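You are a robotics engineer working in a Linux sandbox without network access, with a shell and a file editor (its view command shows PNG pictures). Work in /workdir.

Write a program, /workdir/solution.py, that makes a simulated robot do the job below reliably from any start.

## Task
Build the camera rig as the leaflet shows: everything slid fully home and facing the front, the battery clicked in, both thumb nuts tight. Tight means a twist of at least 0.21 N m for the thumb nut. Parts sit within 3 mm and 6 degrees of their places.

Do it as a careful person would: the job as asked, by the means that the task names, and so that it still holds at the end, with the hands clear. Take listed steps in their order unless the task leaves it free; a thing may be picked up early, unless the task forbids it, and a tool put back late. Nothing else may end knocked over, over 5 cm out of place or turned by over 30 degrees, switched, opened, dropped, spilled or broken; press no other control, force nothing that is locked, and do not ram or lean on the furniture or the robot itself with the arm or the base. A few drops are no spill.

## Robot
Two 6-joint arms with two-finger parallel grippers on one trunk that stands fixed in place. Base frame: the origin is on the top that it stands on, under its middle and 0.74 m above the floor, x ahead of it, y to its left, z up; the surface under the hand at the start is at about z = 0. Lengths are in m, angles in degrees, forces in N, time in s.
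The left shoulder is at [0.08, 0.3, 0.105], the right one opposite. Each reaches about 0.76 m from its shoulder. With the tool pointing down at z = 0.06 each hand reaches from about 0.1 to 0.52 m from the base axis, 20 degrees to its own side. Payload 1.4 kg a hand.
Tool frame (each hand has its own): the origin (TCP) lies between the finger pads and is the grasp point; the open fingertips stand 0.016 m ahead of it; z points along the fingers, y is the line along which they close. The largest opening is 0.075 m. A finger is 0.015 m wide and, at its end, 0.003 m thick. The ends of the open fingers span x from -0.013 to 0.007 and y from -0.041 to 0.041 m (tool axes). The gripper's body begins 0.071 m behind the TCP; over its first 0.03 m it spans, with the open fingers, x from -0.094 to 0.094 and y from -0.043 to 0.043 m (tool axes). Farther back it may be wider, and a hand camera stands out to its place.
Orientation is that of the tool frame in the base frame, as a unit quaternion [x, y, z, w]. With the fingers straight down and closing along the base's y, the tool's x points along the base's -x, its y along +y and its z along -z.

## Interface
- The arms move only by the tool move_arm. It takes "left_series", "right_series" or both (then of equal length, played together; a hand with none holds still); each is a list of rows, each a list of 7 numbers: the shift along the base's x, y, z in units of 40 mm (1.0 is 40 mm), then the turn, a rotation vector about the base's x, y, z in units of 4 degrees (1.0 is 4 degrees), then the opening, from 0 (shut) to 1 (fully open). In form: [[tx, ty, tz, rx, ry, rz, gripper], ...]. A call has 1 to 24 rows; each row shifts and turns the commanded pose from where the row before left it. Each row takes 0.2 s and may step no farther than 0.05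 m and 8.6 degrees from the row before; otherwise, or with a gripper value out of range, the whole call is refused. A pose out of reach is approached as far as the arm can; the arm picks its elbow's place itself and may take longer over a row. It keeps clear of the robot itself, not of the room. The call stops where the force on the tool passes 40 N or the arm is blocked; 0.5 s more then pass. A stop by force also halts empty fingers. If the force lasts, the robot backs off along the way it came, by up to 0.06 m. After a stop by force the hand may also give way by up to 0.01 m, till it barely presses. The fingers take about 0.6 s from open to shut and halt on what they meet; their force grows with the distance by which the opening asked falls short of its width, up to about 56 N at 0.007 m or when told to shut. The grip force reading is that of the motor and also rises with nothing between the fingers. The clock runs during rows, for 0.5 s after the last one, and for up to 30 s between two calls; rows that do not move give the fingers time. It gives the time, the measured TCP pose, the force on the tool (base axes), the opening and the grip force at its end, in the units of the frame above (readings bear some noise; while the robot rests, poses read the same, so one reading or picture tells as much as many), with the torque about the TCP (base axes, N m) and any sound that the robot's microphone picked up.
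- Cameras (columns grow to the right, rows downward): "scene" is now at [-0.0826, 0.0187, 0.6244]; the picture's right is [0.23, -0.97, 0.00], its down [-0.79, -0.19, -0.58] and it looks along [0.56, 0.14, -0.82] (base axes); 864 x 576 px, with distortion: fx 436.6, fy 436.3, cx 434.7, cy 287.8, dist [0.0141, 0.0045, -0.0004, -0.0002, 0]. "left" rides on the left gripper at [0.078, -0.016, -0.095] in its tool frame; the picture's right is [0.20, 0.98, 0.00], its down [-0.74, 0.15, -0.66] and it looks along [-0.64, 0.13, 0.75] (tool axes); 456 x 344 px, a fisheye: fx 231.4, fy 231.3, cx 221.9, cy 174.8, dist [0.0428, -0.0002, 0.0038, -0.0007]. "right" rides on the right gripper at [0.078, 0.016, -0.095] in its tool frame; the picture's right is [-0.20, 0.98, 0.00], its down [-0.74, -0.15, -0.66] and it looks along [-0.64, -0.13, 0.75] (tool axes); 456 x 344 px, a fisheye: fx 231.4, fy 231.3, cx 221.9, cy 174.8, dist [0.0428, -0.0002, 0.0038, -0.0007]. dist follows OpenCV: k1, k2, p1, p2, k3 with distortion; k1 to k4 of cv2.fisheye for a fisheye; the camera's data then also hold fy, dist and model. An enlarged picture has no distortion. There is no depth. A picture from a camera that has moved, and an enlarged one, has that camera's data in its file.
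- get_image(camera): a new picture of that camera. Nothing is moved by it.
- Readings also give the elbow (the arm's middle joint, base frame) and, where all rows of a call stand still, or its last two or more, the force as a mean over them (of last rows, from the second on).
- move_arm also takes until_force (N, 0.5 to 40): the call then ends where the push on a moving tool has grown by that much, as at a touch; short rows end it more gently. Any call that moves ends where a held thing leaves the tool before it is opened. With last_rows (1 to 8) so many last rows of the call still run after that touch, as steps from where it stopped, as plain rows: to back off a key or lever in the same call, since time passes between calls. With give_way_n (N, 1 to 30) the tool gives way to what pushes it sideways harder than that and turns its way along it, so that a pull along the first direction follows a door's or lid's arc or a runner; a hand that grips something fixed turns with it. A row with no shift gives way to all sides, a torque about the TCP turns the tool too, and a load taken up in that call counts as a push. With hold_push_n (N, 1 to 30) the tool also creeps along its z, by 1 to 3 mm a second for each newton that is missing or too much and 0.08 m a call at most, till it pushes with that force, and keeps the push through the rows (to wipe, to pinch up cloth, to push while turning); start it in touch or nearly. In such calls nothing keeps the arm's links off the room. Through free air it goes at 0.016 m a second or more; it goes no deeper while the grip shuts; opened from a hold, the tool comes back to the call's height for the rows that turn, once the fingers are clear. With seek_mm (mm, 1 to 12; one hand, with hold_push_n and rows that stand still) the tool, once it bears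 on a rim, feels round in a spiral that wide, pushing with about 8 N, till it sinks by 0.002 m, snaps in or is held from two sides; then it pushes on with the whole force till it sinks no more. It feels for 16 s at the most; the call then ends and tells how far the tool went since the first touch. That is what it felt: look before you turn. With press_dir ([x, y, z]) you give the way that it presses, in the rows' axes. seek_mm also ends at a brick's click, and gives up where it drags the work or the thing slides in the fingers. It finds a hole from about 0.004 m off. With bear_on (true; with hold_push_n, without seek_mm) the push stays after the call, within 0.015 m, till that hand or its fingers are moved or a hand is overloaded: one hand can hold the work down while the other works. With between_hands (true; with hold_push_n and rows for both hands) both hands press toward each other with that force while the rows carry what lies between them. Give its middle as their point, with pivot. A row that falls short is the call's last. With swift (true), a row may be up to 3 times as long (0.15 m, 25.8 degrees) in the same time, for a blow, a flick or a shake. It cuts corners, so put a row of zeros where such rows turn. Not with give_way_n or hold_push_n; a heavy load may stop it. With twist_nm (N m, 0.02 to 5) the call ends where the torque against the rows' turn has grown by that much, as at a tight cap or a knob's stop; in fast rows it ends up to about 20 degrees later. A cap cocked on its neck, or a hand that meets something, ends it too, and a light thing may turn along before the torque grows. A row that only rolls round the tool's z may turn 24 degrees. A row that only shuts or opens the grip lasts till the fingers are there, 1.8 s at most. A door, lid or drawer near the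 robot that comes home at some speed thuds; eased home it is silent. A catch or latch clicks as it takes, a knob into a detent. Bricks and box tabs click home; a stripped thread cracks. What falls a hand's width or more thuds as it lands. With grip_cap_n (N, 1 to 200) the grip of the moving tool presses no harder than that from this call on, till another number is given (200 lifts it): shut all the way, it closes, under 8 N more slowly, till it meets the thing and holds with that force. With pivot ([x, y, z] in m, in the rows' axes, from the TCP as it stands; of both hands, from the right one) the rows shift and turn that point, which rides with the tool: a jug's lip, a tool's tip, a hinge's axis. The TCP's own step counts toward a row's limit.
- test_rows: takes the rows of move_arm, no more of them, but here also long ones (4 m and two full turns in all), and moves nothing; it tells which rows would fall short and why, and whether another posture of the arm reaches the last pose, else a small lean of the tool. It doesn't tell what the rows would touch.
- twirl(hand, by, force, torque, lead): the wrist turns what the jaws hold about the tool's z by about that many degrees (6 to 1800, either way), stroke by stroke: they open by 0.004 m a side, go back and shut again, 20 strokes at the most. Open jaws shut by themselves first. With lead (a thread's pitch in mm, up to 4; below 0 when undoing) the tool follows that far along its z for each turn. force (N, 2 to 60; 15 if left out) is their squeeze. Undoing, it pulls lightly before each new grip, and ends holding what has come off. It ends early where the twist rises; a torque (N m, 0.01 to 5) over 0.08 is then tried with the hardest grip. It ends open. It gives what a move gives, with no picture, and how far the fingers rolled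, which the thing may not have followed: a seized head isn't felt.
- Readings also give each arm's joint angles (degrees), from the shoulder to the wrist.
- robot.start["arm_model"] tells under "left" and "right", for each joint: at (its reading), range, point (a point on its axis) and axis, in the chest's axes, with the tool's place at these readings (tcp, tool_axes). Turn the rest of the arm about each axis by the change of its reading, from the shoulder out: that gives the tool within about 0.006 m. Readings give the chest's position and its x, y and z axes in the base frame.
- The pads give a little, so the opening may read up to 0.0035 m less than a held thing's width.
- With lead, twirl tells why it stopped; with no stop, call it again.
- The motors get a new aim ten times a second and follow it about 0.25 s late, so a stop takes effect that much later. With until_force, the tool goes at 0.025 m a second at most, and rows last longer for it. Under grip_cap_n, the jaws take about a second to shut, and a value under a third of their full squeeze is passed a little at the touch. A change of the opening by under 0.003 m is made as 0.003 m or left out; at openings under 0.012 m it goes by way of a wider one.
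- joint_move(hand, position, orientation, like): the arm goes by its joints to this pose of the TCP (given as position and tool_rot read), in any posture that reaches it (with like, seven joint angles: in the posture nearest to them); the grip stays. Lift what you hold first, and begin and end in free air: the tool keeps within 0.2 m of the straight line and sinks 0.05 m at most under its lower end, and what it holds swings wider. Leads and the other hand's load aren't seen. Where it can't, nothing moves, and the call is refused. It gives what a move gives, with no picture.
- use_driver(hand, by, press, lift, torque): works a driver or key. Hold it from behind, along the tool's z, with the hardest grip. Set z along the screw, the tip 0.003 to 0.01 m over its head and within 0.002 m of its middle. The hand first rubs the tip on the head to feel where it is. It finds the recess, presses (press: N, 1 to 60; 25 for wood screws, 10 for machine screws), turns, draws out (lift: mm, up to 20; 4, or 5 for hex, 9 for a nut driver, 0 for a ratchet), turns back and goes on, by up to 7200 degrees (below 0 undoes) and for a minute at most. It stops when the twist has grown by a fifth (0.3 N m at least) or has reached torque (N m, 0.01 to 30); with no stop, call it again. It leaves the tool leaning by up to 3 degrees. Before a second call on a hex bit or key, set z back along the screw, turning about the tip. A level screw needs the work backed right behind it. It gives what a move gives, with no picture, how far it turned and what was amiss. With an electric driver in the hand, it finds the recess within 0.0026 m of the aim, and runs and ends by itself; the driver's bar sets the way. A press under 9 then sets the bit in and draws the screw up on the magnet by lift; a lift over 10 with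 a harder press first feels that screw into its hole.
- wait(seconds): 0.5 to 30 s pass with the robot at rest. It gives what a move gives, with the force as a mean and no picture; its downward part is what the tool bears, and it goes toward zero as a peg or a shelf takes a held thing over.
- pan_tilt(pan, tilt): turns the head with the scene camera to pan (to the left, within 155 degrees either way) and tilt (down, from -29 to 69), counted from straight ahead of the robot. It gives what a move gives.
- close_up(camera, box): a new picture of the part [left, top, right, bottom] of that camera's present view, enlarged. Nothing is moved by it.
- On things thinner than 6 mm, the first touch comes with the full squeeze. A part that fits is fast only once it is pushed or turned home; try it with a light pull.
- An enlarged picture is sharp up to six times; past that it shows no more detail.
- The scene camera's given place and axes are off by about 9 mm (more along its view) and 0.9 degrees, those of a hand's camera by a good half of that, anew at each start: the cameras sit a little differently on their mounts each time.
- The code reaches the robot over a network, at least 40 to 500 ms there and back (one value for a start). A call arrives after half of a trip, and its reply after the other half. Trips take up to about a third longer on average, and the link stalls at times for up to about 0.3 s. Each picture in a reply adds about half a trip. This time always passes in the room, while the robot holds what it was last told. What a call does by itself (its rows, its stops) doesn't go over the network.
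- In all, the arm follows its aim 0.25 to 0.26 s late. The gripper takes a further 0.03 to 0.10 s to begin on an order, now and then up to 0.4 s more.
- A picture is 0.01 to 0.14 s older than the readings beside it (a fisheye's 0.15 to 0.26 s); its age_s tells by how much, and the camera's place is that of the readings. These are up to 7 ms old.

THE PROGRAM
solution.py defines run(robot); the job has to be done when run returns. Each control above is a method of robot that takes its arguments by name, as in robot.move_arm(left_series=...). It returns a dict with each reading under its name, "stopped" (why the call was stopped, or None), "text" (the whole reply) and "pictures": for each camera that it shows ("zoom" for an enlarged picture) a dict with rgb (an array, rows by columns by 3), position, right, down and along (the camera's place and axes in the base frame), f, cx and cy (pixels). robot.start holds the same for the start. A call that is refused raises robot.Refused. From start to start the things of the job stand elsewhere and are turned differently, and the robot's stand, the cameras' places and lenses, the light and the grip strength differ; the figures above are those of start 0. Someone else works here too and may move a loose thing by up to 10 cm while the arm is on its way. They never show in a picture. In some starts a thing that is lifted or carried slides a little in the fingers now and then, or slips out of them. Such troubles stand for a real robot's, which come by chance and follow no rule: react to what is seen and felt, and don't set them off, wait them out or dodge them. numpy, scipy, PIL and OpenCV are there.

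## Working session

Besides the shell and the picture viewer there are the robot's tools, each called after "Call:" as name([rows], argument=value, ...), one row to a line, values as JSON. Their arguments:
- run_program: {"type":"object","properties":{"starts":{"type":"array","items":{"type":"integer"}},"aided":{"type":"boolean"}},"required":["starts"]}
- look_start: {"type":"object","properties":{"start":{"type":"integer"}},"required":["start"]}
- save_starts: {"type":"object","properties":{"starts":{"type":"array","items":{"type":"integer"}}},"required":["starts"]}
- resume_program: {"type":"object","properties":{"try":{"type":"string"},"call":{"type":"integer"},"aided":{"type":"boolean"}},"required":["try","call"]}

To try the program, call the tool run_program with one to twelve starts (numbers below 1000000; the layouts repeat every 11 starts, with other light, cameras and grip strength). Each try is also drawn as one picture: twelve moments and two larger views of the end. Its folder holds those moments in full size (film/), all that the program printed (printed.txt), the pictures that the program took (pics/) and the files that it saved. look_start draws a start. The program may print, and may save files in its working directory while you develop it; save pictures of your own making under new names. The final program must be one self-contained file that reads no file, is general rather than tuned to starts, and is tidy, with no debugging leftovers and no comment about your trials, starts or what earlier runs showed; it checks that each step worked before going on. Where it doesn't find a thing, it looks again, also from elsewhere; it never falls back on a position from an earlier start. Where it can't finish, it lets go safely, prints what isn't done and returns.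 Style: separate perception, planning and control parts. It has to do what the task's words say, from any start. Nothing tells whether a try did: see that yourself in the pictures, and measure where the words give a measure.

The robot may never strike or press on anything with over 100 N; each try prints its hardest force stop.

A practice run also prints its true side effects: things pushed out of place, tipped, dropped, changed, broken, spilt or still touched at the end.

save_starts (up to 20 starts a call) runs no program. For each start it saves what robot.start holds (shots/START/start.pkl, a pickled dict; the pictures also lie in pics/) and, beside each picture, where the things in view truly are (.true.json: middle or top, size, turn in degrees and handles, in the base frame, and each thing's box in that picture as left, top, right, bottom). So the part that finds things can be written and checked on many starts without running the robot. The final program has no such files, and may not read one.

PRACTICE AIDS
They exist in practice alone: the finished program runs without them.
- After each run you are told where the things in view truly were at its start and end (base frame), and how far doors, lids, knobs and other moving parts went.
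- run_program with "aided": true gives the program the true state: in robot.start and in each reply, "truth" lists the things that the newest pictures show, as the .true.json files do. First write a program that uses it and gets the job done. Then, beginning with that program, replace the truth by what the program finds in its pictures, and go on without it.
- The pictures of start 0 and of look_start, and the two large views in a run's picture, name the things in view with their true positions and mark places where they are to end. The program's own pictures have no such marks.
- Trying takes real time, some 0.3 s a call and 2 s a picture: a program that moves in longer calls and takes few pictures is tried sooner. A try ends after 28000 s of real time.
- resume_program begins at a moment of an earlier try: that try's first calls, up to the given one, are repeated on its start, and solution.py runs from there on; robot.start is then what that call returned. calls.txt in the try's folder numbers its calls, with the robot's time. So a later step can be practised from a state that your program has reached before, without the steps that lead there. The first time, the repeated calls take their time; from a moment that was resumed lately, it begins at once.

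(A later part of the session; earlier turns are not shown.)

```bash
cd /workdir; cat src/d_vision.py src/e_belief.py
```

```text
# =====================================================================================
# Perception: fitting models to the edges in pictures
# =====================================================================================

class View:
    """A picture with its lens and with the camera's place as the robot gives it."""

    def __init__(self, picture, camera):
        self.camera, self.rgb = camera, np.asarray(picture["rgb"])
        axes = np.array([picture["right"], picture["down"], picture["along"]], float).T
        self.given = pose(picture["position"], Rotation.from_matrix(axes).as_matrix())
        self.f = float(picture["f"])
        self.scale = np.array([self.f, picture.get("fy", self.f)], float)
        self.centre = np.array([picture["cx"], picture["cy"]], float)
        self.lens, self.dist = picture.get("model"), picture.get("dist")
        self.size = np.array(self.rgb.shape[1::-1])
        self._levels = []

    def project(self, points):
        """Pixels of points given in the camera's own axes."""
        z = points[..., 2:]
        if self.lens == "fisheye":
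            radius = np.linalg.norm(points[..., :2], axis=-1, keepdims=True) + 1e-12
            angle = np.minimum(np.arctan2(radius, z), 1.5)
            flat = points[..., :2] / radius * angle * np.polyval([*self.dist[::-1], 1], angle ** 2)
        else:
            flat = points[..., :2] / np.maximum(z, 1e-3)
            if self.lens is not None:
                k1, k2, p1, p2, k3 = self.dist
                square = (flat ** 2).sum(-1, keepdims=True)
                skew = 2 * flat * (flat @ [p2, p1])[..., None] + square * [p2, p1]
                flat = flat * np.polyval([k3, k2, k1, 1], square) + skew
        return flat * self.scale + self.centre

    def shows(self, pixels, border=2.0):
        inside = ((pixels > border) & (pixels < self.size - 1 - border)).all(-1)
        if self.lens == "fisheye":
            inside &= np.linalg.norm(pixels - self.centre, axis=-1) < 1.08 * self.f - border
        return inside

    def level(self, n):
        """The picture's log colours, halved n times."""
        if not self._levels:
            self._levels.append(np.log(cv2.GaussianBlur(self.rgb.astype(np.float32), (0, 0), 0.7) + DARK_FLOOR))
        while len(self._levels) <= n:
            self._levels.append(cv2.pyrDown(self._levels[-1]))
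        return self._levels[n]

    def sample(self, pixels, n=0):
        """Log colours at pixels (..., 2) of the full picture."""
        at = (pixels / 2 ** n).astype(np.float32).reshape(len(pixels), -1, 2)
        found = cv2.remap(self.level(n), at, None, cv2.INTER_LINEAR, borderMode=cv2.BORDER_REPLICATE)
        return found.reshape(pixels.shape[:-1] + (3,))


DARK_FLOOR = 12.0


def trace(models, poses, eye, rays):
    """What rays from an eye hit first: distances, normals, log colours and the models' numbers."""
    t = np.where(rays[:, 2] < -1e-3, -(eye[2] + 0.3 * MM) / np.minimum(rays[:, 2], -1e-3), np.inf)
    normals, which = np.tile(Z, (len(rays), 1)), np.full(len(rays), -1)
    colours = np.where(t[:, None] < 1.2, np.array(TABLE_COLOUR, float), np.nan)
    for i, (model, T) in enumerate(zip(models, poses)):
        hit, normal, solid = model.cast((eye - T[:3, 3]) @ T[:3, :3], rays @ T[:3, :3])
        first = hit < t
        t[first], which[first] = hit[first], i
        normals[first], colours[first] = normal[first] @ T[:3, :3].T, model.colours[solid[first]]
    return t, normals, np.log(colours + DARK_FLOOR), which


class Edges:
    """The edge points of some models that one view should show."""

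    def __init__(self, view, camera, models, poses, wanted, spacing, limit=260):
        eye, to_camera = camera[:3, 3], inv(camera)
        found = [(np.zeros((0, 3)),) * 3 + (np.zeros(0, int), np.zeros(0))]
        for i in wanted:
            T = poses[i]
            sharp, points, tangents = models[i].outline(apply(inv(T), eye))
            sharp, points, tangents = apply(T, sharp), apply(T, points), tangents @ T[:3, :3].T
            local = apply(to_camera, points)
            pixels = view.project(local)
            length = np.linalg.norm(view.project(local + Model.STEP * tangents @ camera[:3, :3]) - pixels, axis=1)
            length *= view.shows(pixels, 4) & (local[:, 2] > 0.02)
            gap = max(spacing, length.sum() / (2 * limit))
            keep = np.flatnonzero(np.diff(np.floor(np.cumsum(np.minimum(length / gap, 1))), prepend=0) > 0)
            found.append((sharp[keep], points[keep], tangents[keep], np.full(len(keep), i),
                          Model.STEP * np.maximum(1, gap / length[keep])))
        sharp, points, tangents, body, span = [np.concatenate(column) for column in zip(*found)]
        distance = np.linalg.norm(sharp - eye, axis=1)
        rays = unit(sharp - eye)
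        across = unit(np.cross(rays, tangents))
        offset = across * (0.25 * MM / distance[:, None])
        t, normals, colours, which = [a.reshape((2, len(rays)) + a.shape[1:]) for a in
                                      trace(models, poses, eye, unit(np.vstack([rays + offset, rays - offset])))]
        slack = 0.5 * MM + 0.6 * MM / np.maximum(np.abs((normals * rays).sum(-1)), 0.06)
        step = colours[0] - colours[1]
        bend = (normals[0] * normals[1]).sum(1) < 0.9
        jump = np.minimum(t.max(0), 9) - np.minimum(t.min(0), 9) > 2 * MM + slack.max(0)
        paint = np.nan_to_num(np.abs(step).max(1), nan=1) > 0.2
        keep = ((t > distance - slack).all(0) & ((which == body) & (t < distance + slack)).any(0)
                & (bend | jump | paint))
        self.view, self.points, self.body, self.span = view, points[keep], body[keep], span[keep]
        self.step, self.distance, across = np.nan_to_num(step[keep]), distance[keep], across[keep]
        self.plain = (~paint & ~bend)[keep]
        local = apply(to_camera, self.points)
        self.pixels = view.project(local)
        slopes = np.stack([view.project(local + 1e-5 * axis) - self.pixels for axis in camera[:3, :3]], 2) / 1e-5
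        along = unit((slopes @ tangents[keep, :, None])[..., 0])
        self.normals = along[:, ::-1] * [1, -1]
        self.normals *= np.sign((self.normals * (slopes @ across[..., None])[..., 0]).sum(1))[:, None]
        self.gradient = (self.normals[:, None] @ slopes)[:, 0]

    def peaks(self, level, reach, count=5):
        """The picture's edges across each point: their offsets in pixels and how well they suit it (0 to 1)."""
        size = 2 ** level
        offsets = np.arange(-reach - 2, reach + 3) * size
        along = self.normals[:, ::-1] * [1, -1]
        pixels = (self.pixels[:, None, None] + offsets[:, None, None] * self.normals[:, None, None]
                  + (np.arange(-2, 3) * 1.3 * size)[:, None] * along[:, None, None])
        colours = self.view.sample(pixels, level)
        slope = colours[:, 2:] - colours[:, :-2]
        mean = slope.mean(2)
        light = mean.mean(2)
        expected_light = self.step.mean(1, keepdims=True)
        expected_hue = self.step - expected_light
        wrong_way = (np.abs(expected_light) > 0.7) & (light * expected_light < 0)
        grey = np.abs(light) * np.where(wrong_way, 0.15, 1.0)
        hue = np.maximum(((mean - light[..., None]) * unit(expected_hue)[:, None]).sum(2), 0)
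        coloured = np.linalg.norm(expected_hue, axis=1, keepdims=True) > 0.3
        strength = np.where(coloured, 0.8 * hue + 0.03 * grey, grey)
        skew = np.abs((colours[:, 1:-1, 3:] - colours[:, 1:-1, :2]).mean((2, 3))) * 0.5
        before, here, after = strength[:, :-2], strength[:, 1:-1], strength[:, 2:]
        weight = here ** 2 / (here ** 2 + 0.03 ** 2 + (1.5 * skew[:, 1:-1]) ** 2)
        weight *= 0.6 + 0.4 * here / (here + 0.15)
        weight *= (here > before) & (here >= after) & self.view.shows(pixels[:, 2:-2, 2], size)
        between = np.clip(0.5 * (before - after) / np.minimum(before - 2 * here + after, -1e-9), -0.5, 0.5)
        best = np.argsort(-weight, axis=1)[:, :count]
        return (np.take_along_axis(offsets[2:-2] + between * size, best, 1),
                np.take_along_axis(weight, best, 1))


class Fit:
    """Finds the unknowns that make models lie on the edges of pictures.

    place(x) gives the cameras' poses and the bodies' poses; x has a normal prior.
    Only the wanted bodies are fitted, the others just hide them.
    """

    def __init__(self, views, models, wanted, place, covariance, start=None):
        self.views, self.models, self.wanted, self.place = views, models, list(wanted), place
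        self.prior = np.linalg.inv(covariance)
        self.x = np.zeros(len(covariance)) if start is None else np.array(start, float)
        self.covariance = covariance
        self.random = np.random.default_rng(0)
        self.support, self.length, self.score = {}, {}, 0.0

    def motions(self):
        """Poses of cameras and bodies, and their twists per unknown."""
        cameras, poses = self.place(self.x)
        frames = np.array([*cameras, *poses])
        twists = np.zeros((len(frames), 6, len(self.x)))
        back = np.linalg.inv(frames)
        for k in range(len(self.x)):
            moved = self.place(self.x + 1e-6 * np.eye(len(self.x))[k])
            change = (np.array([*moved[0], *moved[1]]) - frames) @ back / 1e-6
            twists[:, :, k] = change[:, [0, 1, 2, 2, 0, 1], [3, 3, 3, 1, 2, 0]]
        return cameras, poses, twists[:len(cameras)], twists[len(cameras):]

    def measure(self, spread, spacing):
        """Edge candidates for all model points, searched as far as the covariance `spread` lets them stray."""
        cameras, poses, camera_twists, body_twists = self.motions()
        rows = []
        for view, camera, camera_twist in zip(self.views, cameras, camera_twists):
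            edges = Edges(view, camera, self.models, poses, self.wanted, spacing)
            if not len(edges.points):
                continue
            lever = np.hstack([edges.gradient, np.cross(edges.points, edges.gradient)])
            slopes = (lever[:, None] @ (body_twists[edges.body] - camera_twist))[:, 0]
            stray = 2.5 * np.percentile(np.sqrt(((slopes @ spread) * slopes).sum(1)), 85) + 3
            level = int(np.clip(np.ceil(np.log2(stray / 22)), 0, 3))
            offsets, weights = edges.peaks(level, int(min(stray / 2 ** level, 30)) + 1, 6)
            per_metre = np.linalg.norm(edges.gradient, axis=1)
            noise = np.hypot(0.8 * 2 ** level, 0.25 * MM * per_metre)
            worth = np.minimum(edges.span / (6 * MM), 1) * np.where(edges.plain, 0.4, 1.0)
            rows.append((slopes / noise[:, None], offsets / noise[:, None], weights, worth, edges.body, edges.span))
        return [np.concatenate(column) for column in zip(*rows)] if rows else None

    def search(self, slopes, offsets, weights, worth, spread):
        """The best step within the spread, by sifting random steps."""
        pick = self.random.permutation(len(slopes))[:350]
        share = worth[pick] * worth.sum() / worth[pick].sum()
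        slopes, half = slopes[pick].astype(np.float32), 80
        grid = np.arange(-half, half + 1) / 2
        row = (np.arange(len(pick)) * len(grid) + half)[None]
        root = np.linalg.cholesky(spread + 1e-14 * np.eye(len(spread)))
        steps = self.random.normal(size=(2500, len(spread))) @ root.T * 1.1
        for width, stride in ((2.2, 0.45), (1.8, 0.3), (1.5, 0.2), (1.3, 0.12), (1.1, 0.07), (1.0, 0.04)):
            table = (weights[pick, :, None] * np.exp(-0.5 * ((grid - offsets[pick, :, None]) / width) ** 2)).max(1)
            table = (np.log(0.25 + table) * share[:, None]).astype(np.float32).ravel()
            index = np.clip(np.rint(2 * steps.astype(np.float32) @ slopes.T), -half, half).astype(np.int32)
            total = self.x + steps
            value = table[index + row].sum(1) - 0.5 * ((total @ self.prior) * total).sum(1)
            best = steps[np.argsort(-value)[:40]]
            fresh = self.random.normal(size=(800, len(spread))) @ root.T * stride * self.random.uniform(0.2, 1, (800, 1))
            mates = best[self.random.integers(0, 40, (2, 800))]
            fresh += (mates[0] - mates[1]) * self.random.uniform(0, 0.8, (800, 1))
            steps = np.vstack([best, np.tile(best, (20, 1)) + fresh])
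        return best[0]

    def settle(self, step, slopes, offsets, weights, worth, body, span):
        for width in (2.0, 1.6, 1.3, 1.1, 1.0, 1.0, 1.0):
            near = weights * np.exp(-0.5 * ((offsets - (slopes @ step)[:, None]) / width) ** 2)
            trust = near / (near.sum(1, keepdims=True) + 0.25) * worth[:, None]
            information = slopes.T @ (slopes * trust.sum(1)[:, None]) + self.prior
            step = np.linalg.solve(information, slopes.T @ (trust * offsets).sum(1) - self.prior @ self.x)
        self.x, self.covariance = self.x + step, np.linalg.inv(information)
        match = near.max(1)
        for i in self.wanted:
            mine = body == i
            self.length[i] = span[mine].sum()
            self.support[i] = (match * worth)[mine].sum() / (worth[mine].sum() + 1e-9)
        self.score = (np.log(0.25 + match) * worth).sum() / worth.sum() - math.log(0.25)

    def run(self, spread=None, searches=2, spacing=5.0):
        spread = self.covariance if spread is None else spread
        for round_ in range(searches + 2):
            found = self.measure(spread, spacing)
            if found is None:
                self.support, self.length = {i: 0.0 for i in self.wanted}, {i: 0.0 for i in self.wanted}
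                break
            step = self.search(*found[:4], spread) if round_ < searches else np.zeros(len(self.x))
            self.settle(step, *found)
            narrowed = spread / 9 + self.covariance
            spread = narrowed if round_ + 1 < searches else 2 * self.covariance
        return self


# =====================================================================================
# Perception: one Kalman filter for the arms, the cameras and the things
# =====================================================================================

def spread_of(shift_mm, turn_deg):
    """Standard deviations of a twist; either part is one number or three."""
    return np.concatenate([np.ones(3) * shift_mm * MM, np.ones(3) * turn_deg * DEG])


def adjoint(T):
    """Takes a twist from the axes of a pose to the axes that the pose is given in."""
    x, y, z = T[:3, 3]
    A = np.zeros((6, 6))
    A[:3, :3] = A[3:, 3:] = T[:3, :3]
    A[:3, 3:] = np.array([[0, -z, y], [z, 0, -x], [-y, x, 0]]) @ T[:3, :3]
    return A


class Belief:
    """The joint covariance of the errors of all frames."""

    def __init__(self):
        self.owners, self.covariance = [], np.zeros((0, 0))

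    def add(self, owner, deviations):
        first = len(self.covariance)
        self.owners.append(owner)
        self.covariance = np.pad(self.covariance, (0, len(deviations)))
        slots = slice(first, len(self.covariance))
        self.covariance[slots, slots] = np.diag(deviations ** 2)
        return slots

    def transform(self, slots, rows):
        """Makes some unknowns stand for the given combinations of all unknowns."""
        self.covariance[slots] = rows @ self.covariance
        self.covariance[:, slots] = self.covariance @ rows.T

    def scale(self, slots, factor):
        self.covariance[slots] *= factor
        self.covariance[:, slots] *= factor

    def update(self, frame, origin, seen, information, pull):
        """Takes in a measurement of a frame's pose against an origin, as a twist from the pose `seen`."""
        total = np.zeros(len(self.covariance))
        for _ in range(2):
            slopes = frame.slopes(origin)
            across = self.covariance @ slopes.T
            gain = across @ np.linalg.inv(np.eye(6) + information @ slopes @ across)
            present = pose_twist(inv(seen) @ frame.pose_in(origin))
            step = gain @ (pull + information @ (slopes @ total - present)) - total
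            for owner in self.owners:
                owner.nudge(step[owner.slots])
            total += step
        self.covariance = self.covariance - gain @ information @ across.T
        self.covariance = (self.covariance + self.covariance.T) / 2


class Frame:
    """A pose that is fixed to a parent (None: the table) and is known up to a small twist."""

    def __init__(self, belief, parent, local, deviations):
        self.belief, self.parent, self.local = belief, parent, local
        self.slots = belief.add(self, deviations)

    def pose(self):
        return self.local if self.parent is None else self.parent.pose() @ self.local

    def pose_in(self, origin):
        return self.pose() if origin is None else inv(origin.pose()) @ self.pose()

    def twists(self):
        """How the frame moves, in base axes, with each unknown of the belief."""
        twists = np.zeros((6, len(self.belief.covariance))) if self.parent is None else self.parent.twists()
        twists[:, self.slots] += adjoint(self.pose())
        return twists

    def slopes(self, origin):
        """How the frame moves against an origin, in its own axes, with each unknown."""
        return adjoint(inv(self.pose())) @ (self.twists() - (0 if origin is None else origin.twists()))

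    def doubt(self, origin):
        slopes = self.slopes(origin)
        return slopes @ self.belief.covariance @ slopes.T

    def nudge(self, step):
        self.local = self.local @ twist_pose(step)

    def attach(self, parent):
        """Lets the frame move with another parent from now on."""
        self.belief.transform(self.slots, self.slopes(parent))
        self.parent, self.local = parent, self.pose_in(parent)

    def place(self, parent, local, deviations):
        """Forgets where the frame was."""
        self.parent, self.local = parent, local
        self.belief.scale(self.slots, 0.0)
        self.loosen(deviations)

    def relabel(self, symmetry):
        """Describes the same thing by axes that are turned by one of its symmetries."""
        rows = np.zeros((6, len(self.belief.covariance)))
        rows[:, self.slots] = adjoint(inv(symmetry))
        self.belief.transform(self.slots, rows)
        self.local = self.local @ symmetry

    def loosen(self, deviations, axes=np.eye(4)):
        """Allows for an unseen motion, given about some axes within the frame."""
        root = adjoint(axes) * deviations
        self.belief.covariance[self.slots, self.slots] += root @ root.T

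    def expect(self, origin, local, deviations, axes=np.eye(4)):
        """Takes in that the frame has about this pose against an origin."""
        root = adjoint(inv(axes)) / deviations[:, None]
        self.belief.update(self, origin, local, root.T @ root, np.zeros(6))


class Links:
    """The chain of an arm. Unknown are its footing, each joint's zero, and how each bends under its load."""

    MASSES = np.array([1.47, 0.98, 0.47, 0.4, 0.7])
    BACKLASH = 0.12 * DEG

    def __init__(self, belief, kinematics, q):
        self.kinematics, self.q, self.play = kinematics, q, 0.0
        self.base = Frame(belief, None, pose(kinematics.base + 3 * MM * Z, rot(-0.9 * DEG * Y)),
                          spread_of(np.array([8, 2.5, 3]), np.array([0.3, 0.5, 0.15])))
        self.errors = DEG * np.array([0, 0.2, 0.6, 0, 0, 0, 0, 0.045, 0.02, 0.47, 1.2, 0])
        self.slots = belief.add(self, DEG * np.array([0.2, 0.5, 0.5, 2, 0.8, 2, 0, 0.02, 0.03, 0.2, 0.3, 0.4]))

    def read(self, q):
        self.play = np.clip(self.play + q[0] - self.q[0], -self.BACKLASH, self.BACKLASH)
        self.q = q

    def gravity(self, q):
        """The torque that the arm's own weight puts on each joint."""
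        points, axes, T = self.kinematics.chain(q)
        hand = T[..., :3, 3] - 0.04 * T[..., :3, 0] - 0.1 * T[..., :3, 2]
        centres = np.concatenate([(points[..., 1:4, :] + points[..., 2:5, :]) / 2, points[..., 4:5, :], hand[..., None, :]], -2)
        carried = np.triu(np.ones((6, 6)))[:, 1:] * self.MASSES * 9.81
        moment = carried @ centres - carried.sum(1)[:, None] * points
        return moment[..., 0] * axes[..., 1] - moment[..., 1] * axes[..., 0]

    def bends(self, q):
        """True joint angles less the read ones."""
        return self.errors[:6] + self.errors[6:] * self.gravity(q)

    def footing(self):
        return self.base.pose() @ pose(-self.kinematics.base)

    def true_angles(self):
        return self.q + self.bends(self.q) - self.play * np.eye(6)[0]

    def pose(self):
        return self.footing() @ self.kinematics.tool(self.true_angles())

    def twists(self):
        points, axes, _ = self.kinematics.chain(self.true_angles())
        joints = adjoint(self.footing()) @ np.hstack([np.cross(points, axes), axes]).T
        twists = self.base.twists()
        twists[:, self.slots] += np.hstack([joints, joints * self.gravity(self.q)])
        return twists

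    def nudge(self, step):
        self.errors = self.errors + step


class Slack(Frame):
    """What the chain's model leaves out; it changes as the arm moves."""

    SIZE = spread_of(1.0, 0.3)

    def __init__(self, belief, links):
        super().__init__(belief, links, np.eye(4), self.SIZE)

    def fade(self, travel):
        keep = math.exp(-travel / 0.2 - min(travel / 0.05, 0.06))
        self.local = twist_pose(keep * pose_twist(self.local))
        self.belief.scale(self.slots, keep)
        self.loosen(self.SIZE * math.sqrt(1 - keep ** 2))


class Body(Frame):
    """One of the things on the table."""

    def __init__(self, belief, kind, local, deviations):
        super().__init__(belief, None, local, deviations)
        self.kind, self.model = kind, MODELS[kind]
        self.fitted = False

    def centre(self):
        return apply(self.pose(), self.model.centre)

    def pieces(self):
        return [(self.model, np.eye(4))]
```

```bash
cd /workdir; cat src/f_world.py src/g_paths.py
```

```text
# =====================================================================================
# Perception: the arms, the cameras and the things, kept up to date by looking
# =====================================================================================

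WIDEST = 0.075


def tool_reading(reply, hand):
    return pose(reply[hand + "_position"], Rotation.from_quat(reply[hand + "_tool_rot"]).as_matrix())


class Camera(Frame):
    """A camera on its mount; `wide` is a full picture of it, which tells its lens."""

    def __init__(self, belief, name, parent, local, deviations, wide):
        super().__init__(belief, parent, local, deviations)
        self.name, self.wide = name, wide

    def pixels(self, points):
        return self.wide.project(apply(inv(self.pose()), points))

    def sees(self, point, border=10):
        return apply(inv(self.pose()), point)[2] > 0.03 and bool(self.wide.shows(self.pixels(point), border))

    def window(self, centre, radius):
        """The box in the full picture round a ball, or None if that takes about the whole picture."""
        size = self.wide.size
        pixels = self.pixels(centre + radius * np.vstack([self.pose()[:3, :2].T, -self.pose()[:3, :2].T]))
        shape = size / size[1] if self.name == "scene" else np.ones(2)
        half = max((np.ptp(pixels, axis=0) / shape).max(), size[1] / 7) * shape / 2
        if half[1] > 0.42 * size[1]:
            return None
        middle = np.clip((pixels.min(0) + pixels.max(0)) / 2, half + 1, size - half - 1)
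        return [int(round(v)) for v in (*(middle - half), *(middle + half))]


class Arm:
    """What is known of one arm."""

    def __init__(self, belief, hand, start):
        self.hand, self.kinematics = hand, Kinematics(hand, start["arm_model"][hand])
        reading = tool_reading(start, hand)
        self.q, self.width, self.load = self.kinematics.solve(reading)[0], start[hand + "_gripper_width"], None
        self.links = Links(belief, self.kinematics, self.q)
        self.tool = Slack(belief, self.links)
        self.tool.expect(None, reading, spread_of(4, 90))
        wide = View(start["pictures"][hand], hand)
        self.camera = Camera(belief, hand, self.tool, inv(reading) @ wide.given, spread_of(np.array([4, 4, 7]), 0.35), wide)

    def read(self, reply):
        q = self.kinematics.solve(tool_reading(reply, self.hand))[0]
        self.tool.fade(stride(self.q, q))
        self.links.read(q)
        self.q, self.width = q, reply[self.hand + "_gripper_width"]

    def true_tool(self, q):
        """Where the tool truly is at these readings."""
        return self.links.footing() @ self.kinematics.tool(q + self.links.bends(q)) @ self.tool.local

    def posture_for(self, T, rough=False):
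        """The readings at which the tool truly has this pose, and their room to the joints' ends."""
        q, room = self.kinematics.solve(inv(self.links.footing()) @ T @ inv(self.tool.local))
        q = q - (self.links.errors[:6] if rough else self.links.bends(q))
        return q, np.minimum(room, np.minimum(q - self.kinematics.low, self.kinematics.high - q).min(-1))

    def fingers(self):
        return [(finger, shift(y=side * self.width / 2)) for side, finger in zip(SIDES, FINGERS)]

    def pieces(self):
        """Fingers, palm and links in the tool's axes."""
        rods = [Drum(a / MM, b / MM, radius / MM, WHITE, drawn=False)
                for (a, b), radius in zip(self.kinematics.limbs(self.q), Kinematics.LIMB_RADII)]
        links = Model(rods), inv(self.kinematics.tool(self.q))
        return self.fingers() + [(PALMS[self.hand], np.eye(4)), links]


class Sighting:
    """How well a frame's models fit one picture, and what that tells of its pose."""

    def __init__(self, world, view, camera, frame, pieces, leeway=None):
        self.frame, self.camera, self.seen = frame, camera, frame.pose_in(camera)
        belief, eye = world.belief, camera.pose()
        corners = np.vstack([apply(local, model.corners) for model, local in pieces])
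        centre, radius = corners.mean(0), np.linalg.norm(np.ptp(corners, axis=0)) / 2
        root = adjoint(pose(centre)) * spread_of(0.3, 0.3 * MM / radius / DEG)
        self.floor = root @ root.T
        slopes = frame.slopes(camera)
        prior = slopes @ belief.covariance @ slopes.T + self.floor + (0 if leeway is None else leeway)
        follow = belief.covariance @ slopes.T @ np.linalg.inv(prior)
        stray = 2.5 * math.sqrt(np.trace(prior[:3, :3]))
        others = [(other.pose(), other.slopes(None) @ follow, parts)
                  for other, parts in world.in_line(camera, frame, apply(frame.pose(), centre), radius + stray)]
        eye_follows = camera.slopes(None) @ follow

        def place(x):
            moved = eye @ twist_pose(eye_follows @ x)
            own = moved @ self.seen @ twist_pose(x)
            poses = [own @ local for _, local in pieces]
            for T, follows, parts in others:
                T = T @ twist_pose(follows @ x)
                poses += [T @ local for _, local in parts]
            return [moved], poses

        models = [model for model, _ in pieces + [part for *_, parts in others for part in parts]]
        fit = Fit([view], models, range(len(pieces)), place, prior).run(searches=1 + (stray > 3 * MM) + (stray > 0.02))
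        self.fit, self.score, self.length = fit, fit.score, sum(fit.length.values())
        self.good = self.score > 0.5 and self.length > min(0.03, 1.5 * radius)
        sharpness = np.linalg.inv(fit.covariance)
        self.information, self.pull = sharpness - fit.prior, sharpness @ fit.x

    def believe(self):
        blur = np.linalg.inv(np.eye(6) + self.information @ self.floor)
        self.frame.belief.update(self.frame, self.camera, self.seen, blur @ self.information, blur @ self.pull)


class World:
    """Everything on the table."""

    def __init__(self, robot):
        self.robot, self.belief, self.bodies, self.wall = robot, Belief(), [], None
        self.arms = [Arm(self.belief, hand, robot.start) for hand in HANDS]
        wide = View(robot.start["pictures"]["scene"], "scene")
        self.neck = Frame(self.belief, None, wide.given, spread_of(0.3, 0.04))
        self.scene = Camera(self.belief, "scene", self.neck, np.eye(4), spread_of(np.array([6, 6, 12]), 0.7), wide)
        self.plates = Body(self.belief, "plates", np.eye(4), spread_of(0.3, 0.03))

    def add(self, kind, T, deviations):
        self.bodies.append(Body(self.belief, kind, T, deviations))
        return self.bodies[-1]

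    def of_kind(self, kind):
        return [body for body in self.bodies if body.kind == kind]

    def read(self, reply):
        for arm in self.arms:
            arm.read(reply)

    def obstacles(self, arm, without=()):
        """Models and poses of all that an arm has to keep off."""
        found = [(POLE, np.eye(4))]
        found += [(body.model, body.pose()) for body in self.bodies if body not in without and body is not arm.load]
        other = next(other for other in self.arms if other is not arm)
        return found + [(model, other.tool.pose() @ local) for model, local in other.pieces()]

    def in_line(self, camera, frame, centre, radius):
        """The frames, with their pieces, that a camera sees before or behind a ball."""
        eye = camera.pose()[:3, 3]

        def cone(point, size):
            return unit(point - eye), math.asin(min(1.0, size / np.linalg.norm(point - eye)))

        axis, angle = cone(centre, radius)
        groups = [(body, body.pieces()) for body in self.bodies] + [(self.plates, [(POLE, np.eye(4))])] * (camera is not self.scene)
        groups += [(arm.tool, arm.fingers() if camera is arm.camera else arm.pieces()) for arm in self.arms]
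        for other, pieces in groups:
            cones = [cone(apply(other.pose() @ local, model.centre), model.radius) for model, local in pieces]
            near = [piece for piece, (way, width) in zip(pieces, cones)
                    if width > 1.5 or math.acos(np.clip(way @ axis, -1, 1)) < angle + width]
            if near and other is not frame:
                yield other, near

    def turn_head(self, pan, tilt):
        self.read(self.robot.pan_tilt(pan=float(np.clip(pan, -150, 150)), tilt=float(np.clip(tilt, -25, 68))))
        self.scene.wide = self.picture(self.scene)
        self.neck.place(None, self.scene.wide.given, spread_of(0.3, 0.04))
        return self.scene.wide

    def face(self, point):
        way = point - self.scene.pose()[:3, 3]
        return self.turn_head(math.atan2(point[1], point[0]) / DEG, math.atan2(-way[2], math.hypot(*way[:2])) / DEG)

    def picture(self, camera, centre=None, radius=None):
        """A new picture: the full one, or a ball enlarged."""
        if camera is self.scene and centre is not None and not camera.sees(centre, 70):
            self.face(centre)
        window = None if centre is None else camera.window(centre, radius)
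        if window is None:
            return View(self.robot.get_image(camera=camera.name)["pictures"][camera.name], camera.name)
        return View(self.robot.close_up(camera=camera.name, box=window)["pictures"]["zoom"], camera.name)

    def observe(self, view, camera, body, leeway=None):
        sighting = Sighting(self, view, camera, body, body.pieces(), leeway)
        if sighting.good:
            if leeway is not None:
                self.belief.covariance[body.slots, body.slots] += leeway
            sighting.believe()
        return sighting

    def look(self, camera, bodies, centre=None, radius=None):
        """Takes one picture and refines these bodies by it, one after the other."""
        view = self.picture(camera, centre, radius)
        return {body: self.observe(view, camera, body) for body in bodies}

    def look_at(self, camera, body, along=()):
        stray = 2.5 * math.sqrt(np.linalg.eigvalsh(body.doubt(camera)[:3, :3])[-1])
        return self.look(camera, [body, *along], body.centre(), body.model.radius + stray + 3 * MM)[body]

    def find_mount(self, arm):
        """Learns where a hand's camera sits from the open fingers that it shows."""
        view = self.picture(arm.camera, apply(arm.tool.pose(), [-0.005, 0, 0]), 0.058)
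        sighting = Sighting(self, view, arm.camera, arm.tool, arm.fingers())
        if sighting.good:
            sighting.believe()
        return sighting.good


# =====================================================================================
# Planning: free space and paths
# =====================================================================================

LEVERS = np.array([0.5, 0.5, 0.42, 0.27, 0.2, 0.14])
FAR = 0.05


def stride(a, b):
    """About how far the hand travels between two postures."""
    return np.linalg.norm((b - a) * LEVERS, axis=-1)


def between(a, b, step):
    return a + np.linspace(0, 1, int(stride(a, b) / step) + 2)[:, None] * (b - a)


def distance_field(model, T):
    """The distance of points from a placed model; it is rough beyond `within`."""
    back = inv(T)

    def distance(points, within):
        local = apply(back, points)
        found = model.box_distance(local)
        near = found < within
        if near.any():
            found[near] = model.distance(local[near])
        return found

    return distance


class Space:
    """Tells how far an arm, with a given opening and load, stays from everything else."""

    def __init__(self, arm, obstacles, wall, opening, load=None):
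        self.arm, self.wall = arm, wall
        self.obstacles = [(distance_field(model, T), apply(T, model.centre), model.radius) for model, T in obstacles]
        parts = [(finger.skin(7 * MM) + side * opening / 2 * Y, 0.0) for side, finger in zip(SIDES, FINGERS)]
        parts.append((PALMS[arm.hand].skin(14 * MM), 4 * MM))
        if load is not None:
            parts.append((apply(load[1], load[0].skin(7 * MM)), 0.0))
        self.points = np.vstack([points for points, _ in parts])
        self.pads = np.concatenate([np.full(len(points), pad) for points, pad in parts])
        self.centres = (self.points.min(1) + self.points.max(1)) / 2
        self.radii = np.linalg.norm(self.points - self.centres[:, None], axis=2).max(1) + self.pads
        counts = (0, 6, 2, 6, 2, 2)
        self.bead_limb = np.repeat(np.arange(6), counts)
        self.bead_share = np.concatenate([(np.arange(n) + 1) / n for n in counts if n])[:, None]
        self.bead_radii = Kinematics.LIMB_RADII[self.bead_limb] + 5 * MM

    def narrow(self, gaps, tools, centres, distance):
        """Lowers the gaps to those that the hand and its load leave to a distance field."""
        rough = distance(centres, gaps.max() + self.radii) - self.radii
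        postures, groups = np.nonzero(rough < gaps[:, None])
        if len(postures):
            points = self.points[groups] @ tools[postures, :3, :3].transpose(0, 2, 1) + tools[postures, None, :3, 3]
            np.minimum.at(gaps, postures, distance(points, gaps.max() + 4 * MM).min(1) - self.pads[groups])

    def clearance(self, q, far=FAR):
        """The smallest gap in each posture (n, 6), or `far` where it is wider."""
        tools, read = self.arm.true_tool(q), self.arm.kinematics.tool(q)
        centres, read_centres = [self.centres @ T[:, :3, :3].transpose(0, 2, 1) + T[:, None, :3, 3] for T in (tools, read)]
        limbs = self.arm.kinematics.limbs(q)
        beads = limbs[:, self.bead_limb, 0] * (1 - self.bead_share) + limbs[:, self.bead_limb, 1] * self.bead_share
        everything = np.concatenate([beads, centres], 1).reshape(-1, 3)
        low, high = everything.min(0), everything.max(0)
        fields = [lambda points, _: points[..., 2], lambda points, _: points @ self.wall[:3] + self.wall[3]]
        fields += [field for field, middle, radius in self.obstacles
                   if np.linalg.norm(middle - np.clip(middle, low, high)) < radius + far + 0.06]
        gaps = np.full(len(q), far)
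        for distance in fields:
            np.minimum(gaps, (distance(beads, far + 0.06) - self.bead_radii).min(1), out=gaps)
            self.narrow(gaps, tools, centres, distance)
        for mount in MOUNTS:
            self.narrow(gaps, read, read_centres, distance_field(mount, np.eye(4)))
        for limb in (0, 1):
            start, along = limbs[:, None, limb, 0], limbs[:, None, limb, 1] - limbs[:, None, limb, 0]
            share = np.clip(((centres - start) * along).sum(2) / (along * along).sum(2), 0, 1)[..., None]
            own = np.linalg.norm(centres - start - share * along, axis=2) - Kinematics.LIMB_RADII[limb]
            np.minimum(gaps, (own - 0.7 * self.radii).min(1), out=gaps)
        return gaps


class Router:
    """Finds a way through free space between two postures."""

    def __init__(self, space, start, goal, wanted=0.025):
        self.space, self.kinematics, self.wanted = space, space.arm.kinematics, wanted
        self.ends = np.array([start, goal])
        self.end_gaps = space.clearance(self.ends)
        self.random = np.random.default_rng(1)

    def needed(self, q):
        """The gap asked for, which shrinks toward the two ends to what they have."""
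        eased = np.minimum(self.end_gaps, 0.7 * self.end_gaps) - MM + 0.1 * stride(q[:, None], self.ends)
        return np.minimum(self.wanted, eased.min(1))

    def free(self, a, b):
        for step in (0.08, 0.012):
            q = between(a, b, step)
            if (self.space.clearance(q, self.wanted + MM) < self.needed(q)).any():
                return False
        return True

    def stops(self, count, scatter):
        """Free postures: above and behind both ends, and all round the straight way."""
        tools = self.kinematics.tool(self.ends)[self.random.integers(0, 2, count)]
        up, back = self.random.uniform(0, 0.15, (2, count, 1))
        tools[:, :3, 3] += up * Z - back * tools[:, :3, 2]
        raised = self.kinematics.solve(tools)[0]
        along = self.ends[0] + self.random.uniform(-0.1, 1.1, (count, 1)) * (self.ends[1] - self.ends[0])
        along += scatter * self.random.uniform(0, 1, (count, 1)) * (self.random.normal(size=(count, 6)) - [0, 0.8, 0, 0, 0, 0])
        q = np.clip(np.vstack([raised, along]), self.kinematics.low + 3 * DEG, self.kinematics.high - 3 * DEG)
        q = q[self.space.clearance(q, self.wanted + MM) > self.needed(q)]
        return q[np.argsort(stride(q[:, None], self.ends).sum(1) * self.random.uniform(1, 1.3, len(q)))]

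    def find(self):
        if self.free(*self.ends):
            return list(self.ends)
        trees = [[self.ends[0]]], [[self.ends[1]]]
        for scatter in (0.4, 0.7, 1.0, 1.4):
            for stop in self.stops(25, scatter):
                joined = []
                for tree in trees:
                    nearest = sorted(tree[1:], key=lambda way: stride(way[-1], stop))[:2]
                    way = next((way for way in tree[:1] + nearest if self.free(way[-1], stop)), None)
                    if way:
                        tree.append(way + [stop])
                        joined.append(way)
                if len(joined) == 2:
                    return self.shorten(joined[0] + [stop] + joined[1][::-1])
        return None

    def shorten(self, way):
        for i in range(len(way) - 2, 0, -1):
            if self.free(way[i - 1], way[i + 1]):
                del way[i]
        return way
```

```bash
cd /workdir; cat src/h_grasps.py
```

```text
# =====================================================================================
# Planning: grasps, and the way from where a thing lies to where it belongs
# =====================================================================================

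class Pinch(NamedTuple):
    """Two opposite spots of a thing (mm): their middle, their line and distance, and how far the tips pass them."""
    centre: tuple
    axis: np.ndarray
    width: float
    cost: float = 0.0
    over: float = 7.0

    def contact(self):
        """The middle of the pinch in the tool's axes."""
        return np.array([1.75 - 0.45 * self.over, 0, 16 - self.over]) * MM

    def opening(self):
        return min(WIDEST, (self.width + 24) * MM)

    def tool(self, angle, side, skew=np.eye(3)):
        y = side * self.axis
        z = rot(self.axis * angle * DEG) @ unit(np.cross(self.axis, Z if abs(self.axis[2]) < 0.9 else X))
        return pose(np.array(self.centre) * MM, skew @ np.column_stack([np.cross(y, z), y, z])) @ pose(-self.contact())


class Grasp(NamedTuple):
    """The tool's pose in a thing's axes. A skewed grasp does not meet the thing's faces squarely."""
    tool: np.ndarray
    pinch: Pinch
    cost: float
    skewed: bool = False


def spins(axis, centre, count):
    centre = pose(np.array(centre) * MM)
    return np.array([centre @ turn(axis, 2 * math.pi * i / count) @ inv(centre) for i in range(count)])


def finger_points(opening, step=3 * MM):
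    return np.vstack([finger.skin(step).reshape(-1, 3) + side * opening / 2 * Y for side, finger in zip(SIDES, FINGERS)])


class Handling:
    """How one kind of thing is taken: its mass, its squeeze, its symmetries, and how it may be put down."""

    def __init__(self, kind, mass, squeeze, pinches, symmetries=np.eye(4)[None], rests=(np.eye(3),)):
        self.kind, self.model, self.mass, self.squeeze = kind, MODELS[kind], mass, squeeze
        self.pinches, self.symmetries, self.rests = pinches, symmetries, rests
        self._square = None

    def clears(self, T, points, gap):
        points = apply(T, points)
        points = points[self.model.box_distance(points) < gap * MM]
        return not len(points) or self.model.distance(points).min() > gap * MM

    def admits(self, pinch):
        """A test whether only the pads touch the thing in a grasp, and nothing does on the way in."""
        closed, opened = finger_points((pinch.width + 3) * MM), finger_points(pinch.opening())
        opened = np.vstack([opened - back * Z for back in (0, 0.012, 0.025)])
        palms = np.vstack([palm.skin(14 * MM) for palm in PALMS.values()]).reshape(-1, 3)
        return lambda square, T: self.clears(square, closed, 0.7) and self.clears(T, opened, 2) and self.clears(T, palms, 6)

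    def square_grasps(self):
        if self._square is None:
            self._square = []
            for pinch in self.pinches:
                admits, step = self.admits(pinch), 5 if len(self.pinches) == 1 else 10
                tools = [pinch.tool(angle, side) for angle in range(0, 360, step) for side in SIDES]
                self._square += [Grasp(T, pinch, pinch.cost) for T in tools if admits(T, T)]
        return self._square

    def awkward_grasps(self, arms, T):
        """Skewed and in-between grasps that reach the thing at this pose."""
        found = []
        for pinch in self.pinches:
            admits, skews = self.admits(pinch), (0,) if len(self.symmetries) > 2 else (0, -8, 8, -16, 16, -24, 24)
            choices = list(itertools.product(range(0, 360, 5), SIDES, skews))
            tools = np.array([pinch.tool(angle, side, rot(T[2, :3] * skew * DEG)) for angle, side, skew in choices])
            room = np.max([arm.posture_for(T @ self.symmetries[:, None] @ tools, True)[1].max(0) for arm in arms], axis=0)
            found += [Grasp(tool, pinch, pinch.cost + abs(skew) / 12, abs(skew) > 10)
                      for tool, (angle, side, skew), fits in zip(tools, choices, room > 2.5 * DEG)
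                      if fits and admits(pinch.tool(angle, side), tool)]
        return found


LYING = rot(-90 * DEG * X)
HANDLINGS = {handling.kind: handling for handling in (
    Handling("camera", 0.23, 56, [Pinch((0, -15, 39.5), X, 44.2, over=5), Pinch((0, -32, 39.5), X, 40, 0.8, 4),
                                 *[Pinch((side * 38, 16, 60), Y, 40, 1.0, 5) for side in SIDES]]),
    Handling("battery", 0.03, 40, [Pinch((0, 0, 37.5), X, 34, over=3), Pinch((0, 0, 37), Y, 16, 0.5, 4),
                                   Pinch((0, 0, 21), X, 34, 0.3, 3)], spins(Z, (0, 0, 0), 2), (np.eye(3), LYING)),
    Handling("hood", 0.03, 40, [Pinch((0, 0, 25), X, 56), Pinch((0, 0, 38), X, 56, 0.4, 5), Pinch((0, 0, 12), X, 56, 0.4, 5),
                                Pinch((0, 0, 25), Z, 50, 0.2),
                                *[Pinch((side * 26, 0, 38), Y, 30, 1.0, 4) for side in SIDES]], spins(Y, (0, 0, 25), 2)),
    Handling("grip", 0.05, 56, [Pinch((0, 0, 48), X, 29, 0, 9), Pinch((0, 0, 65), X, 29, 0.1, 9),
                                Pinch((0, 0, 89), X, 29, 0.5, 6)], spins(Z, (0, 0, 0), 24)),
    Handling("bar", 0.15, 56, [Pinch((0, 11, 7.5), Y, 32, over=1.5),
                               *[Pinch((side * 45, -16, 7.5), X, 31, 0.3, 1.5) for side in SIDES]]),
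    Handling("nut", 0.03, 40, [Pinch((0, 0, 11), X, 28.4, over=4)], spins(Z, (0, 0, 0), 24)),
    Handling("light", 0.06, 56, [Pinch((0, 0, 45), X, 58, 0.2), Pinch((0, 0, 30), X, 58), Pinch((0, 4.3, 52), Y, 18.3, 1.0),
                                 *[Pinch((side * 25, 0, 48), Y, 27, 1.0, 3) for side in SIDES]]),
    Handling("microphone", 0.05, 56, [Pinch((0, 6.4, 34), X, 27, over=6), Pinch((0, -15, 34), X, 18.2, 0.4, 6),
                                      Pinch((0, 27, 34), X, 20.4, 0.6, 6), Pinch((0, -31, 34), X, 18.2, 0.8, 6)]),
    Handling("filter", 0.01, 30, [Pinch((0, 0, 54), X, 26, over=4), Pinch((0, 0, 53), Y, 4.2, 0.2, 3)],
             spins(Z, (0, 0, 0), 2), ()),
    Handling("windshield", 0.005, 8, [Pinch((0, -10, 15.5), X, 31.4, over=7)], spins(Y, (0, 0, 15.5), 24)))}


class Joint(NamedTuple):
    """Where a thing belongs on its host (mm), the way that it goes in, and how far from there it first meets it."""
    name: str
    kind: str
    host: str
    seat: tuple
    way: np.ndarray
    travel: float
    tip: tuple
    shoe: bool = False
    forces: tuple = (2, 4, 6)

    def at(self, short, above=0.0):
        """The thing's pose on its host when it is so far (m) short of its seat."""
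        return pose(np.array(self.seat) * MM - short * self.way + above * Z)

    def entry(self, gap):
        travel = self.travel * MM
        return self.at(travel, gap) if self.shoe else self.at(travel + gap)


JOINTS = (
    Joint("camera", "camera", "stand", (0, -11, 40), Y, 46, (0, 16, 0), shoe=True),
    Joint("battery", "battery", "camera", (27.8, 16, 42), -Z, 27.5, (0, 0, 0), forces=(9, 13, 17, 22, 28)),
    Joint("hood", "hood", "camera", (0, -37, 14.5), Y, 16.5, (0, 14.5, 25)),
    Joint("left grip", "grip", "stand", (-105, 5, 40), -Z, 124, (0, 0, 0)),
    Joint("right grip", "grip", "stand", (105, 5, 40), -Z, 124, (0, 0, 0)),
    Joint("top bar", "bar", "stand", (0, -6, 135), -Z, 29, (0, 11, 0)),
    Joint("left nut", "nut", "stand", (-105, 5, 147), -Z, 17, (0, 0, 0)),
    Joint("right nut", "nut", "stand", (105, 5, 147), -Z, 17, (0, 0, 0)),
    Joint("light", "light", "bar", (-45, 10.1, 12), Y, 25, (0, 1.7, 0), shoe=True),
    Joint("microphone", "microphone", "bar", (45, 6.0, 12), Y, 25, (0, 5.8, 0), shoe=True),
    Joint("filter", "filter", "light", (0, -7.2, 20.3), -Z, 39, (0, 0, 0)),
    Joint("windshield", "windshield", "microphone", (0, -28, 18.5), Y, 40, (0, 26, 15.5)))


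def rest(kind, rotation=None):
    """A thing's pose on the table at the origin, with its middle above that."""
    model, T = MODELS[kind], pose(rotation=rotation)
    corners = apply(T, model.corners)
    lowest = min([apply(T, block.corners)[:, 2].min() for block in model.blocks]
                 + [apply(T, [drum.start, drum.end])[:, 2].min() - drum.radius * np.linalg.norm(np.cross(T[2, :3], drum.axis))
                    for drum in model.drums])
    return shift(*(-(corners.min(0) + corners.max(0))[:2] / 2), -lowest) @ T


def lift_of(arm, kind, T):
    """The shift that takes a thing off the table: far out it also comes nearer, beside an arm's mount it leaves that."""
    for mount in MOUNTS:
        if mount.box_distance(apply(T, MODELS[kind].corners)).min() < 0.01:
            return 0.025 * Z + 0.03 * unit((T[:3, 3] - mount.centre) * [1, 1, 0])
    out = (T[:3, 3] - arm.kinematics.base) * [1, 1, 0]
    far = 0.0 if kind == "filter" else np.clip((np.linalg.norm(out) - 0.5) / 0.1, 0, 1)
    return (0.03 - 0.015 * far) * Z - 0.02 * far * unit(out)


def comfort(room):
    """The cost of a posture by its room to the joints' ends."""
    return np.where(room > 2.5 * DEG, np.maximum(0, 1 - room / (14 * DEG)) ** 2 * 2, np.inf)


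def crowding(gap):
    return 2 * max(0.0, 1 - gap / (10 * MM)) ** 2 if gap > 1.5 * MM else np.inf


class Sites:
    """The costs of some grasps of a thing, for one arm, at some places. Room is checked only on demand."""

    def __init__(self, transfer, arm, paths, way=None):
        """The thing passes the poses of a path and is let go or taken at the last; without a way it is on the table."""
        self.transfer, self.arm, self.paths = transfer, arm, paths
        self.obstacles = transfer.world.obstacles(arm, transfer.ignored)
        variants, base = transfer.variants, np.array([grasp.cost for grasp in transfer.grasps])
        self.costs = np.full((len(paths),) + variants.shape[:2], np.inf, np.float32)
        self.checked = np.zeros(self.costs.shape, bool)
        outline = np.vstack([finger_points(0.04, 0.02), PALMS[arm.hand].corners])
        upright, above = None, None
        for i, path in enumerate(paths):
            if upright is None or not np.allclose(upright, path[-1, 2]):
                upright, tools = path[-1, 2], path[-1] @ variants
                above = np.nonzero((tools[..., 2, :3] @ outline.T).min(-1) + tools[..., 2, 3] > 0)
            tools = path[[0, -1], None] @ variants[above]
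            aside = np.arccos(np.clip(tools[-1, :, :3, 2] @ (-Z if way is None else way), -1, 1))
            self.costs[i][above] = (comfort(arm.posture_for(tools, rough=True)[1].min(0)) + base[above[0]]
                                    + aside ** 2 * (0.6 if way is None else 1.0))
        if way is not None:
            self.costs[:, [grasp.skewed for grasp in transfer.grasps]] = np.inf
        self.best = self.costs.min(2)

    def check(self, place, grasp):
        """Makes the cost of the cheapest variant a true one; tells whether it already was."""
        index = place, grasp, self.costs[place, grasp].argmin()
        if self.checked[index]:
            return True
        width, tools = self.transfer.grasps[grasp].pinch.width * MM, self.paths[place] @ self.transfer.variants[index[1:]]
        backing = np.array([tools[-1] @ shift(z=-back) for back in (0, 0.015, 0.03)])
        gap = FAR
        for poses, opening in ((backing, min(width + 12 * MM, WIDEST)), (tools, width)):
            q, room = self.arm.posture_for(poses)
            if gap < MM or room.min() < DEG:
                gap = 0.0
            else:
                gap = min(gap, Space(self.arm, self.obstacles, self.transfer.world.wall, opening).clearance(q, 12 * MM).min())
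        self.costs[index] += crowding(gap)
        self.checked[index], self.best[place, grasp] = True, self.costs[place, grasp].min()
        return False

    def symmetry(self, place, grasp):
        return self.transfer.handling.symmetries[self.costs[place, grasp].argmin()]


class Leg(NamedTuple):
    """One carry: the thing is taken by a grasp on one of its symmetries and brought to a goal (None: its seat)."""
    body: Body
    arm: Arm
    grasp: Grasp
    symmetry: np.ndarray
    goal: np.ndarray
    seat_symmetry: np.ndarray
    cost: float


class Transfer:
    """Finds the cheapest way to carry a thing, putting it down and taking it anew up to twice."""

    REGRASP = 2.0

    def __init__(self, world, body, grasps=None, awkward=False, ignored=(), shunned=None):
        self.world, self.body, self.handling, self.ignored = world, body, HANDLINGS[body.kind], [body, *ignored]
        self.grasps = grasps or self.handling.square_grasps()
        if awkward:
            self.grasps = self.grasps + self.handling.awkward_grasps(world.arms, body.pose())
        self.variants = self.handling.symmetries[None] @ np.array([grasp.tool for grasp in self.grasps])[:, None]
        self.picks, self.stages, self.shunned = self.on_table([body.pose()]), [], shunned

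    def on_table(self, poses):
        return [Sites(self, arm, np.array([[pose(lift_of(arm, self.body.kind, T)) @ T, T] for T in poses]))
                for arm in self.world.arms]

    def at_seat(self, joint, host):
        shorts = np.linspace(joint.travel * MM, 0, 2 + int(joint.travel / 25))
        path = host.pose() @ np.array([joint.entry(0.01)] + [joint.at(short) for short in shorts])
        return [Sites(self, arm, path[None], host.pose()[:3, :3] @ joint.way) for arm in self.world.arms]

    def free_spots(self):
        """Some places among the things where there is room to put one down."""
        world = self.world
        known = ConvexHull(world.on_table).equations
        grid = np.array([(x, y, 0.02) for x in np.arange(-0.2, 0.7, 0.025) for y in np.arange(-0.8, 0.8, 0.025)])
        grid = grid[(grid[:, :2] @ known[:, :2].T + known[:, 2]).max(1) < 0.02]
        gaps = [other.model.box_distance(apply(inv(other.pose()), grid)) for other in world.bodies if other is not self.body]
        gaps.append(np.linalg.norm(grid, axis=1) - 0.06)
        if self.shunned is not None:
            gaps.append(np.linalg.norm(grid - self.shunned, axis=1) - 0.15)
        gaps = np.min(gaps, axis=0) - self.body.model.radius
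        reaches = np.array([np.linalg.norm(grid - arm.kinematics.base, axis=1) for arm in world.arms])
        spots = []
        for stretch in (*np.abs(reaches - 0.32), np.abs(reaches.max(0) - 0.3)):
            worth = np.where((gaps > 0.012) & (reaches.min(0) > 0.17), np.minimum(gaps, 0.07) - 0.4 * stretch, -np.inf)
            for _ in range(3):
                if np.isfinite(worth.max()):
                    spots.append(grid[worth.argmax()])
                    worth[np.linalg.norm(grid - spots[-1], axis=1) < 0.08] = -np.inf
        return np.unique(np.array(spots).reshape(-1, 3), axis=0)

    def add_stages(self):
        poses = []
        for rotation in self.handling.rests:
            T = rest(self.body.kind, rotation)
            round_ = len(self.handling.symmetries) > 2 and np.allclose(T[2] @ self.handling.symmetries[1], T[2])
            poses += [flat_pose(x, y, yaw * DEG) @ T for x, y, _ in self.free_spots() for yaw in range(0, 1 if round_ else 360, 15)]
        self.stages = self.on_table(poses) if poses else []

    def cheapest(self, ends, stops):
        """The cost and the sites of the best chain by the costs as they stand."""
        onward, resting = [np.array([sites.best.min(0) for sites in ends])], []
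        middle = np.array([sites.best for sites in self.stages]) if stops else None
        for _ in range(stops):
            resting.append(middle + onward[-1][:, None])
            onward.append((middle + resting[-1].min((0, 2))[:, None]).min(1) + self.REGRASP)
        totals = np.array([sites.best[0] for sites in self.picks]) + np.array(onward)
        count, arm, grasp = np.unravel_index(totals.argmin(), totals.shape)
        chain = [(self.picks[arm], 0, grasp)]
        for costs in resting[:count][::-1]:
            place = (middle[arm, :, grasp] + costs.min((0, 2))).argmin()
            chain.append((self.stages[arm], place, grasp))
            arm, grasp = np.unravel_index(costs[:, place].argmin(), costs[:, place].shape)
            chain.append((self.stages[arm], place, grasp))
        return totals.min(), chain + [(ends[arm], ends[arm].best[:, grasp].argmin(), grasp)]

    def search(self, ends, stops):
        for _ in range(1500):
            cost, chain = self.cheapest(ends, stops)
            if not np.isfinite(cost):
                break
            if all([sites.check(place, grasp) for sites, place, grasp in chain]):
                (pick, _, grasp), (sites, place, _) = chain[:2]
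                goal = sites.paths[place, -1] @ sites.symmetry(place, grasp) if sites in self.stages else None
                self.world.note = [(s.arm.hand[0], self.grasps[g].pinch.centre, self.grasps[g].skewed, int(np.arccos(-(s.paths[p, -1] @ s.symmetry(p, g) @ self.grasps[g].tool)[2, 2]) / DEG), round(float(s.best[p, g]), 1)) for s, p, g in chain]
                return Leg(self.body, pick.arm, self.grasps[grasp], pick.symmetry(0, grasp), goal, sites.symmetry(place, grasp), cost)
        return None

    def least(self, ends):
        """The cost of the cheapest single site."""
        while True:
            sites = min(ends, key=lambda sites: sites.best.min())
            place, grasp = np.unravel_index(sites.best.argmin(), sites.best.shape)
            if not np.isfinite(sites.best[place, grasp]) or sites.check(place, grasp):
                return sites.best[place, grasp]

    def to_seat(self, joint, host):
        seats = self.at_seat(joint, host)
        leg, bound = self.search(seats, 0), self.least(self.picks) + self.REGRASP + self.least(seats)
        if np.isfinite(bound) and (leg is None or leg.cost > bound + 0.5):
            self.add_stages()
            leg = self.search(seats, 2 if self.stages else 0)
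        return leg

    def aside(self):
        self.add_stages()
        return self.search(self.stages, 0) if self.stages else None


def plan_leg(world, body, joint, host):
    """The next carry toward fitting a thing; it may be that of another thing which is in the way."""
    tight = 3.0
    transfer = Transfer(world, body)
    if transfer.least(transfer.picks) > tight:
        transfer = Transfer(world, body, awkward=True)
    cost = transfer.least(transfer.picks)
    if cost > tight:
        loose = [other for other in world.bodies if other.kind in HANDLINGS and not other.fitted and other is not body]
        for other in sorted(loose, key=lambda other: np.linalg.norm(other.centre() - body.centre()))[:3]:
            freed = Transfer(world, body, awkward=True, ignored=[other])
            if freed.least(freed.picks) + 1 < cost:
                leg = Transfer(world, other, awkward=True, shunned=body.centre()).aside()
                if leg is not None:
                    return leg
    return transfer.to_seat(joint, host)
```

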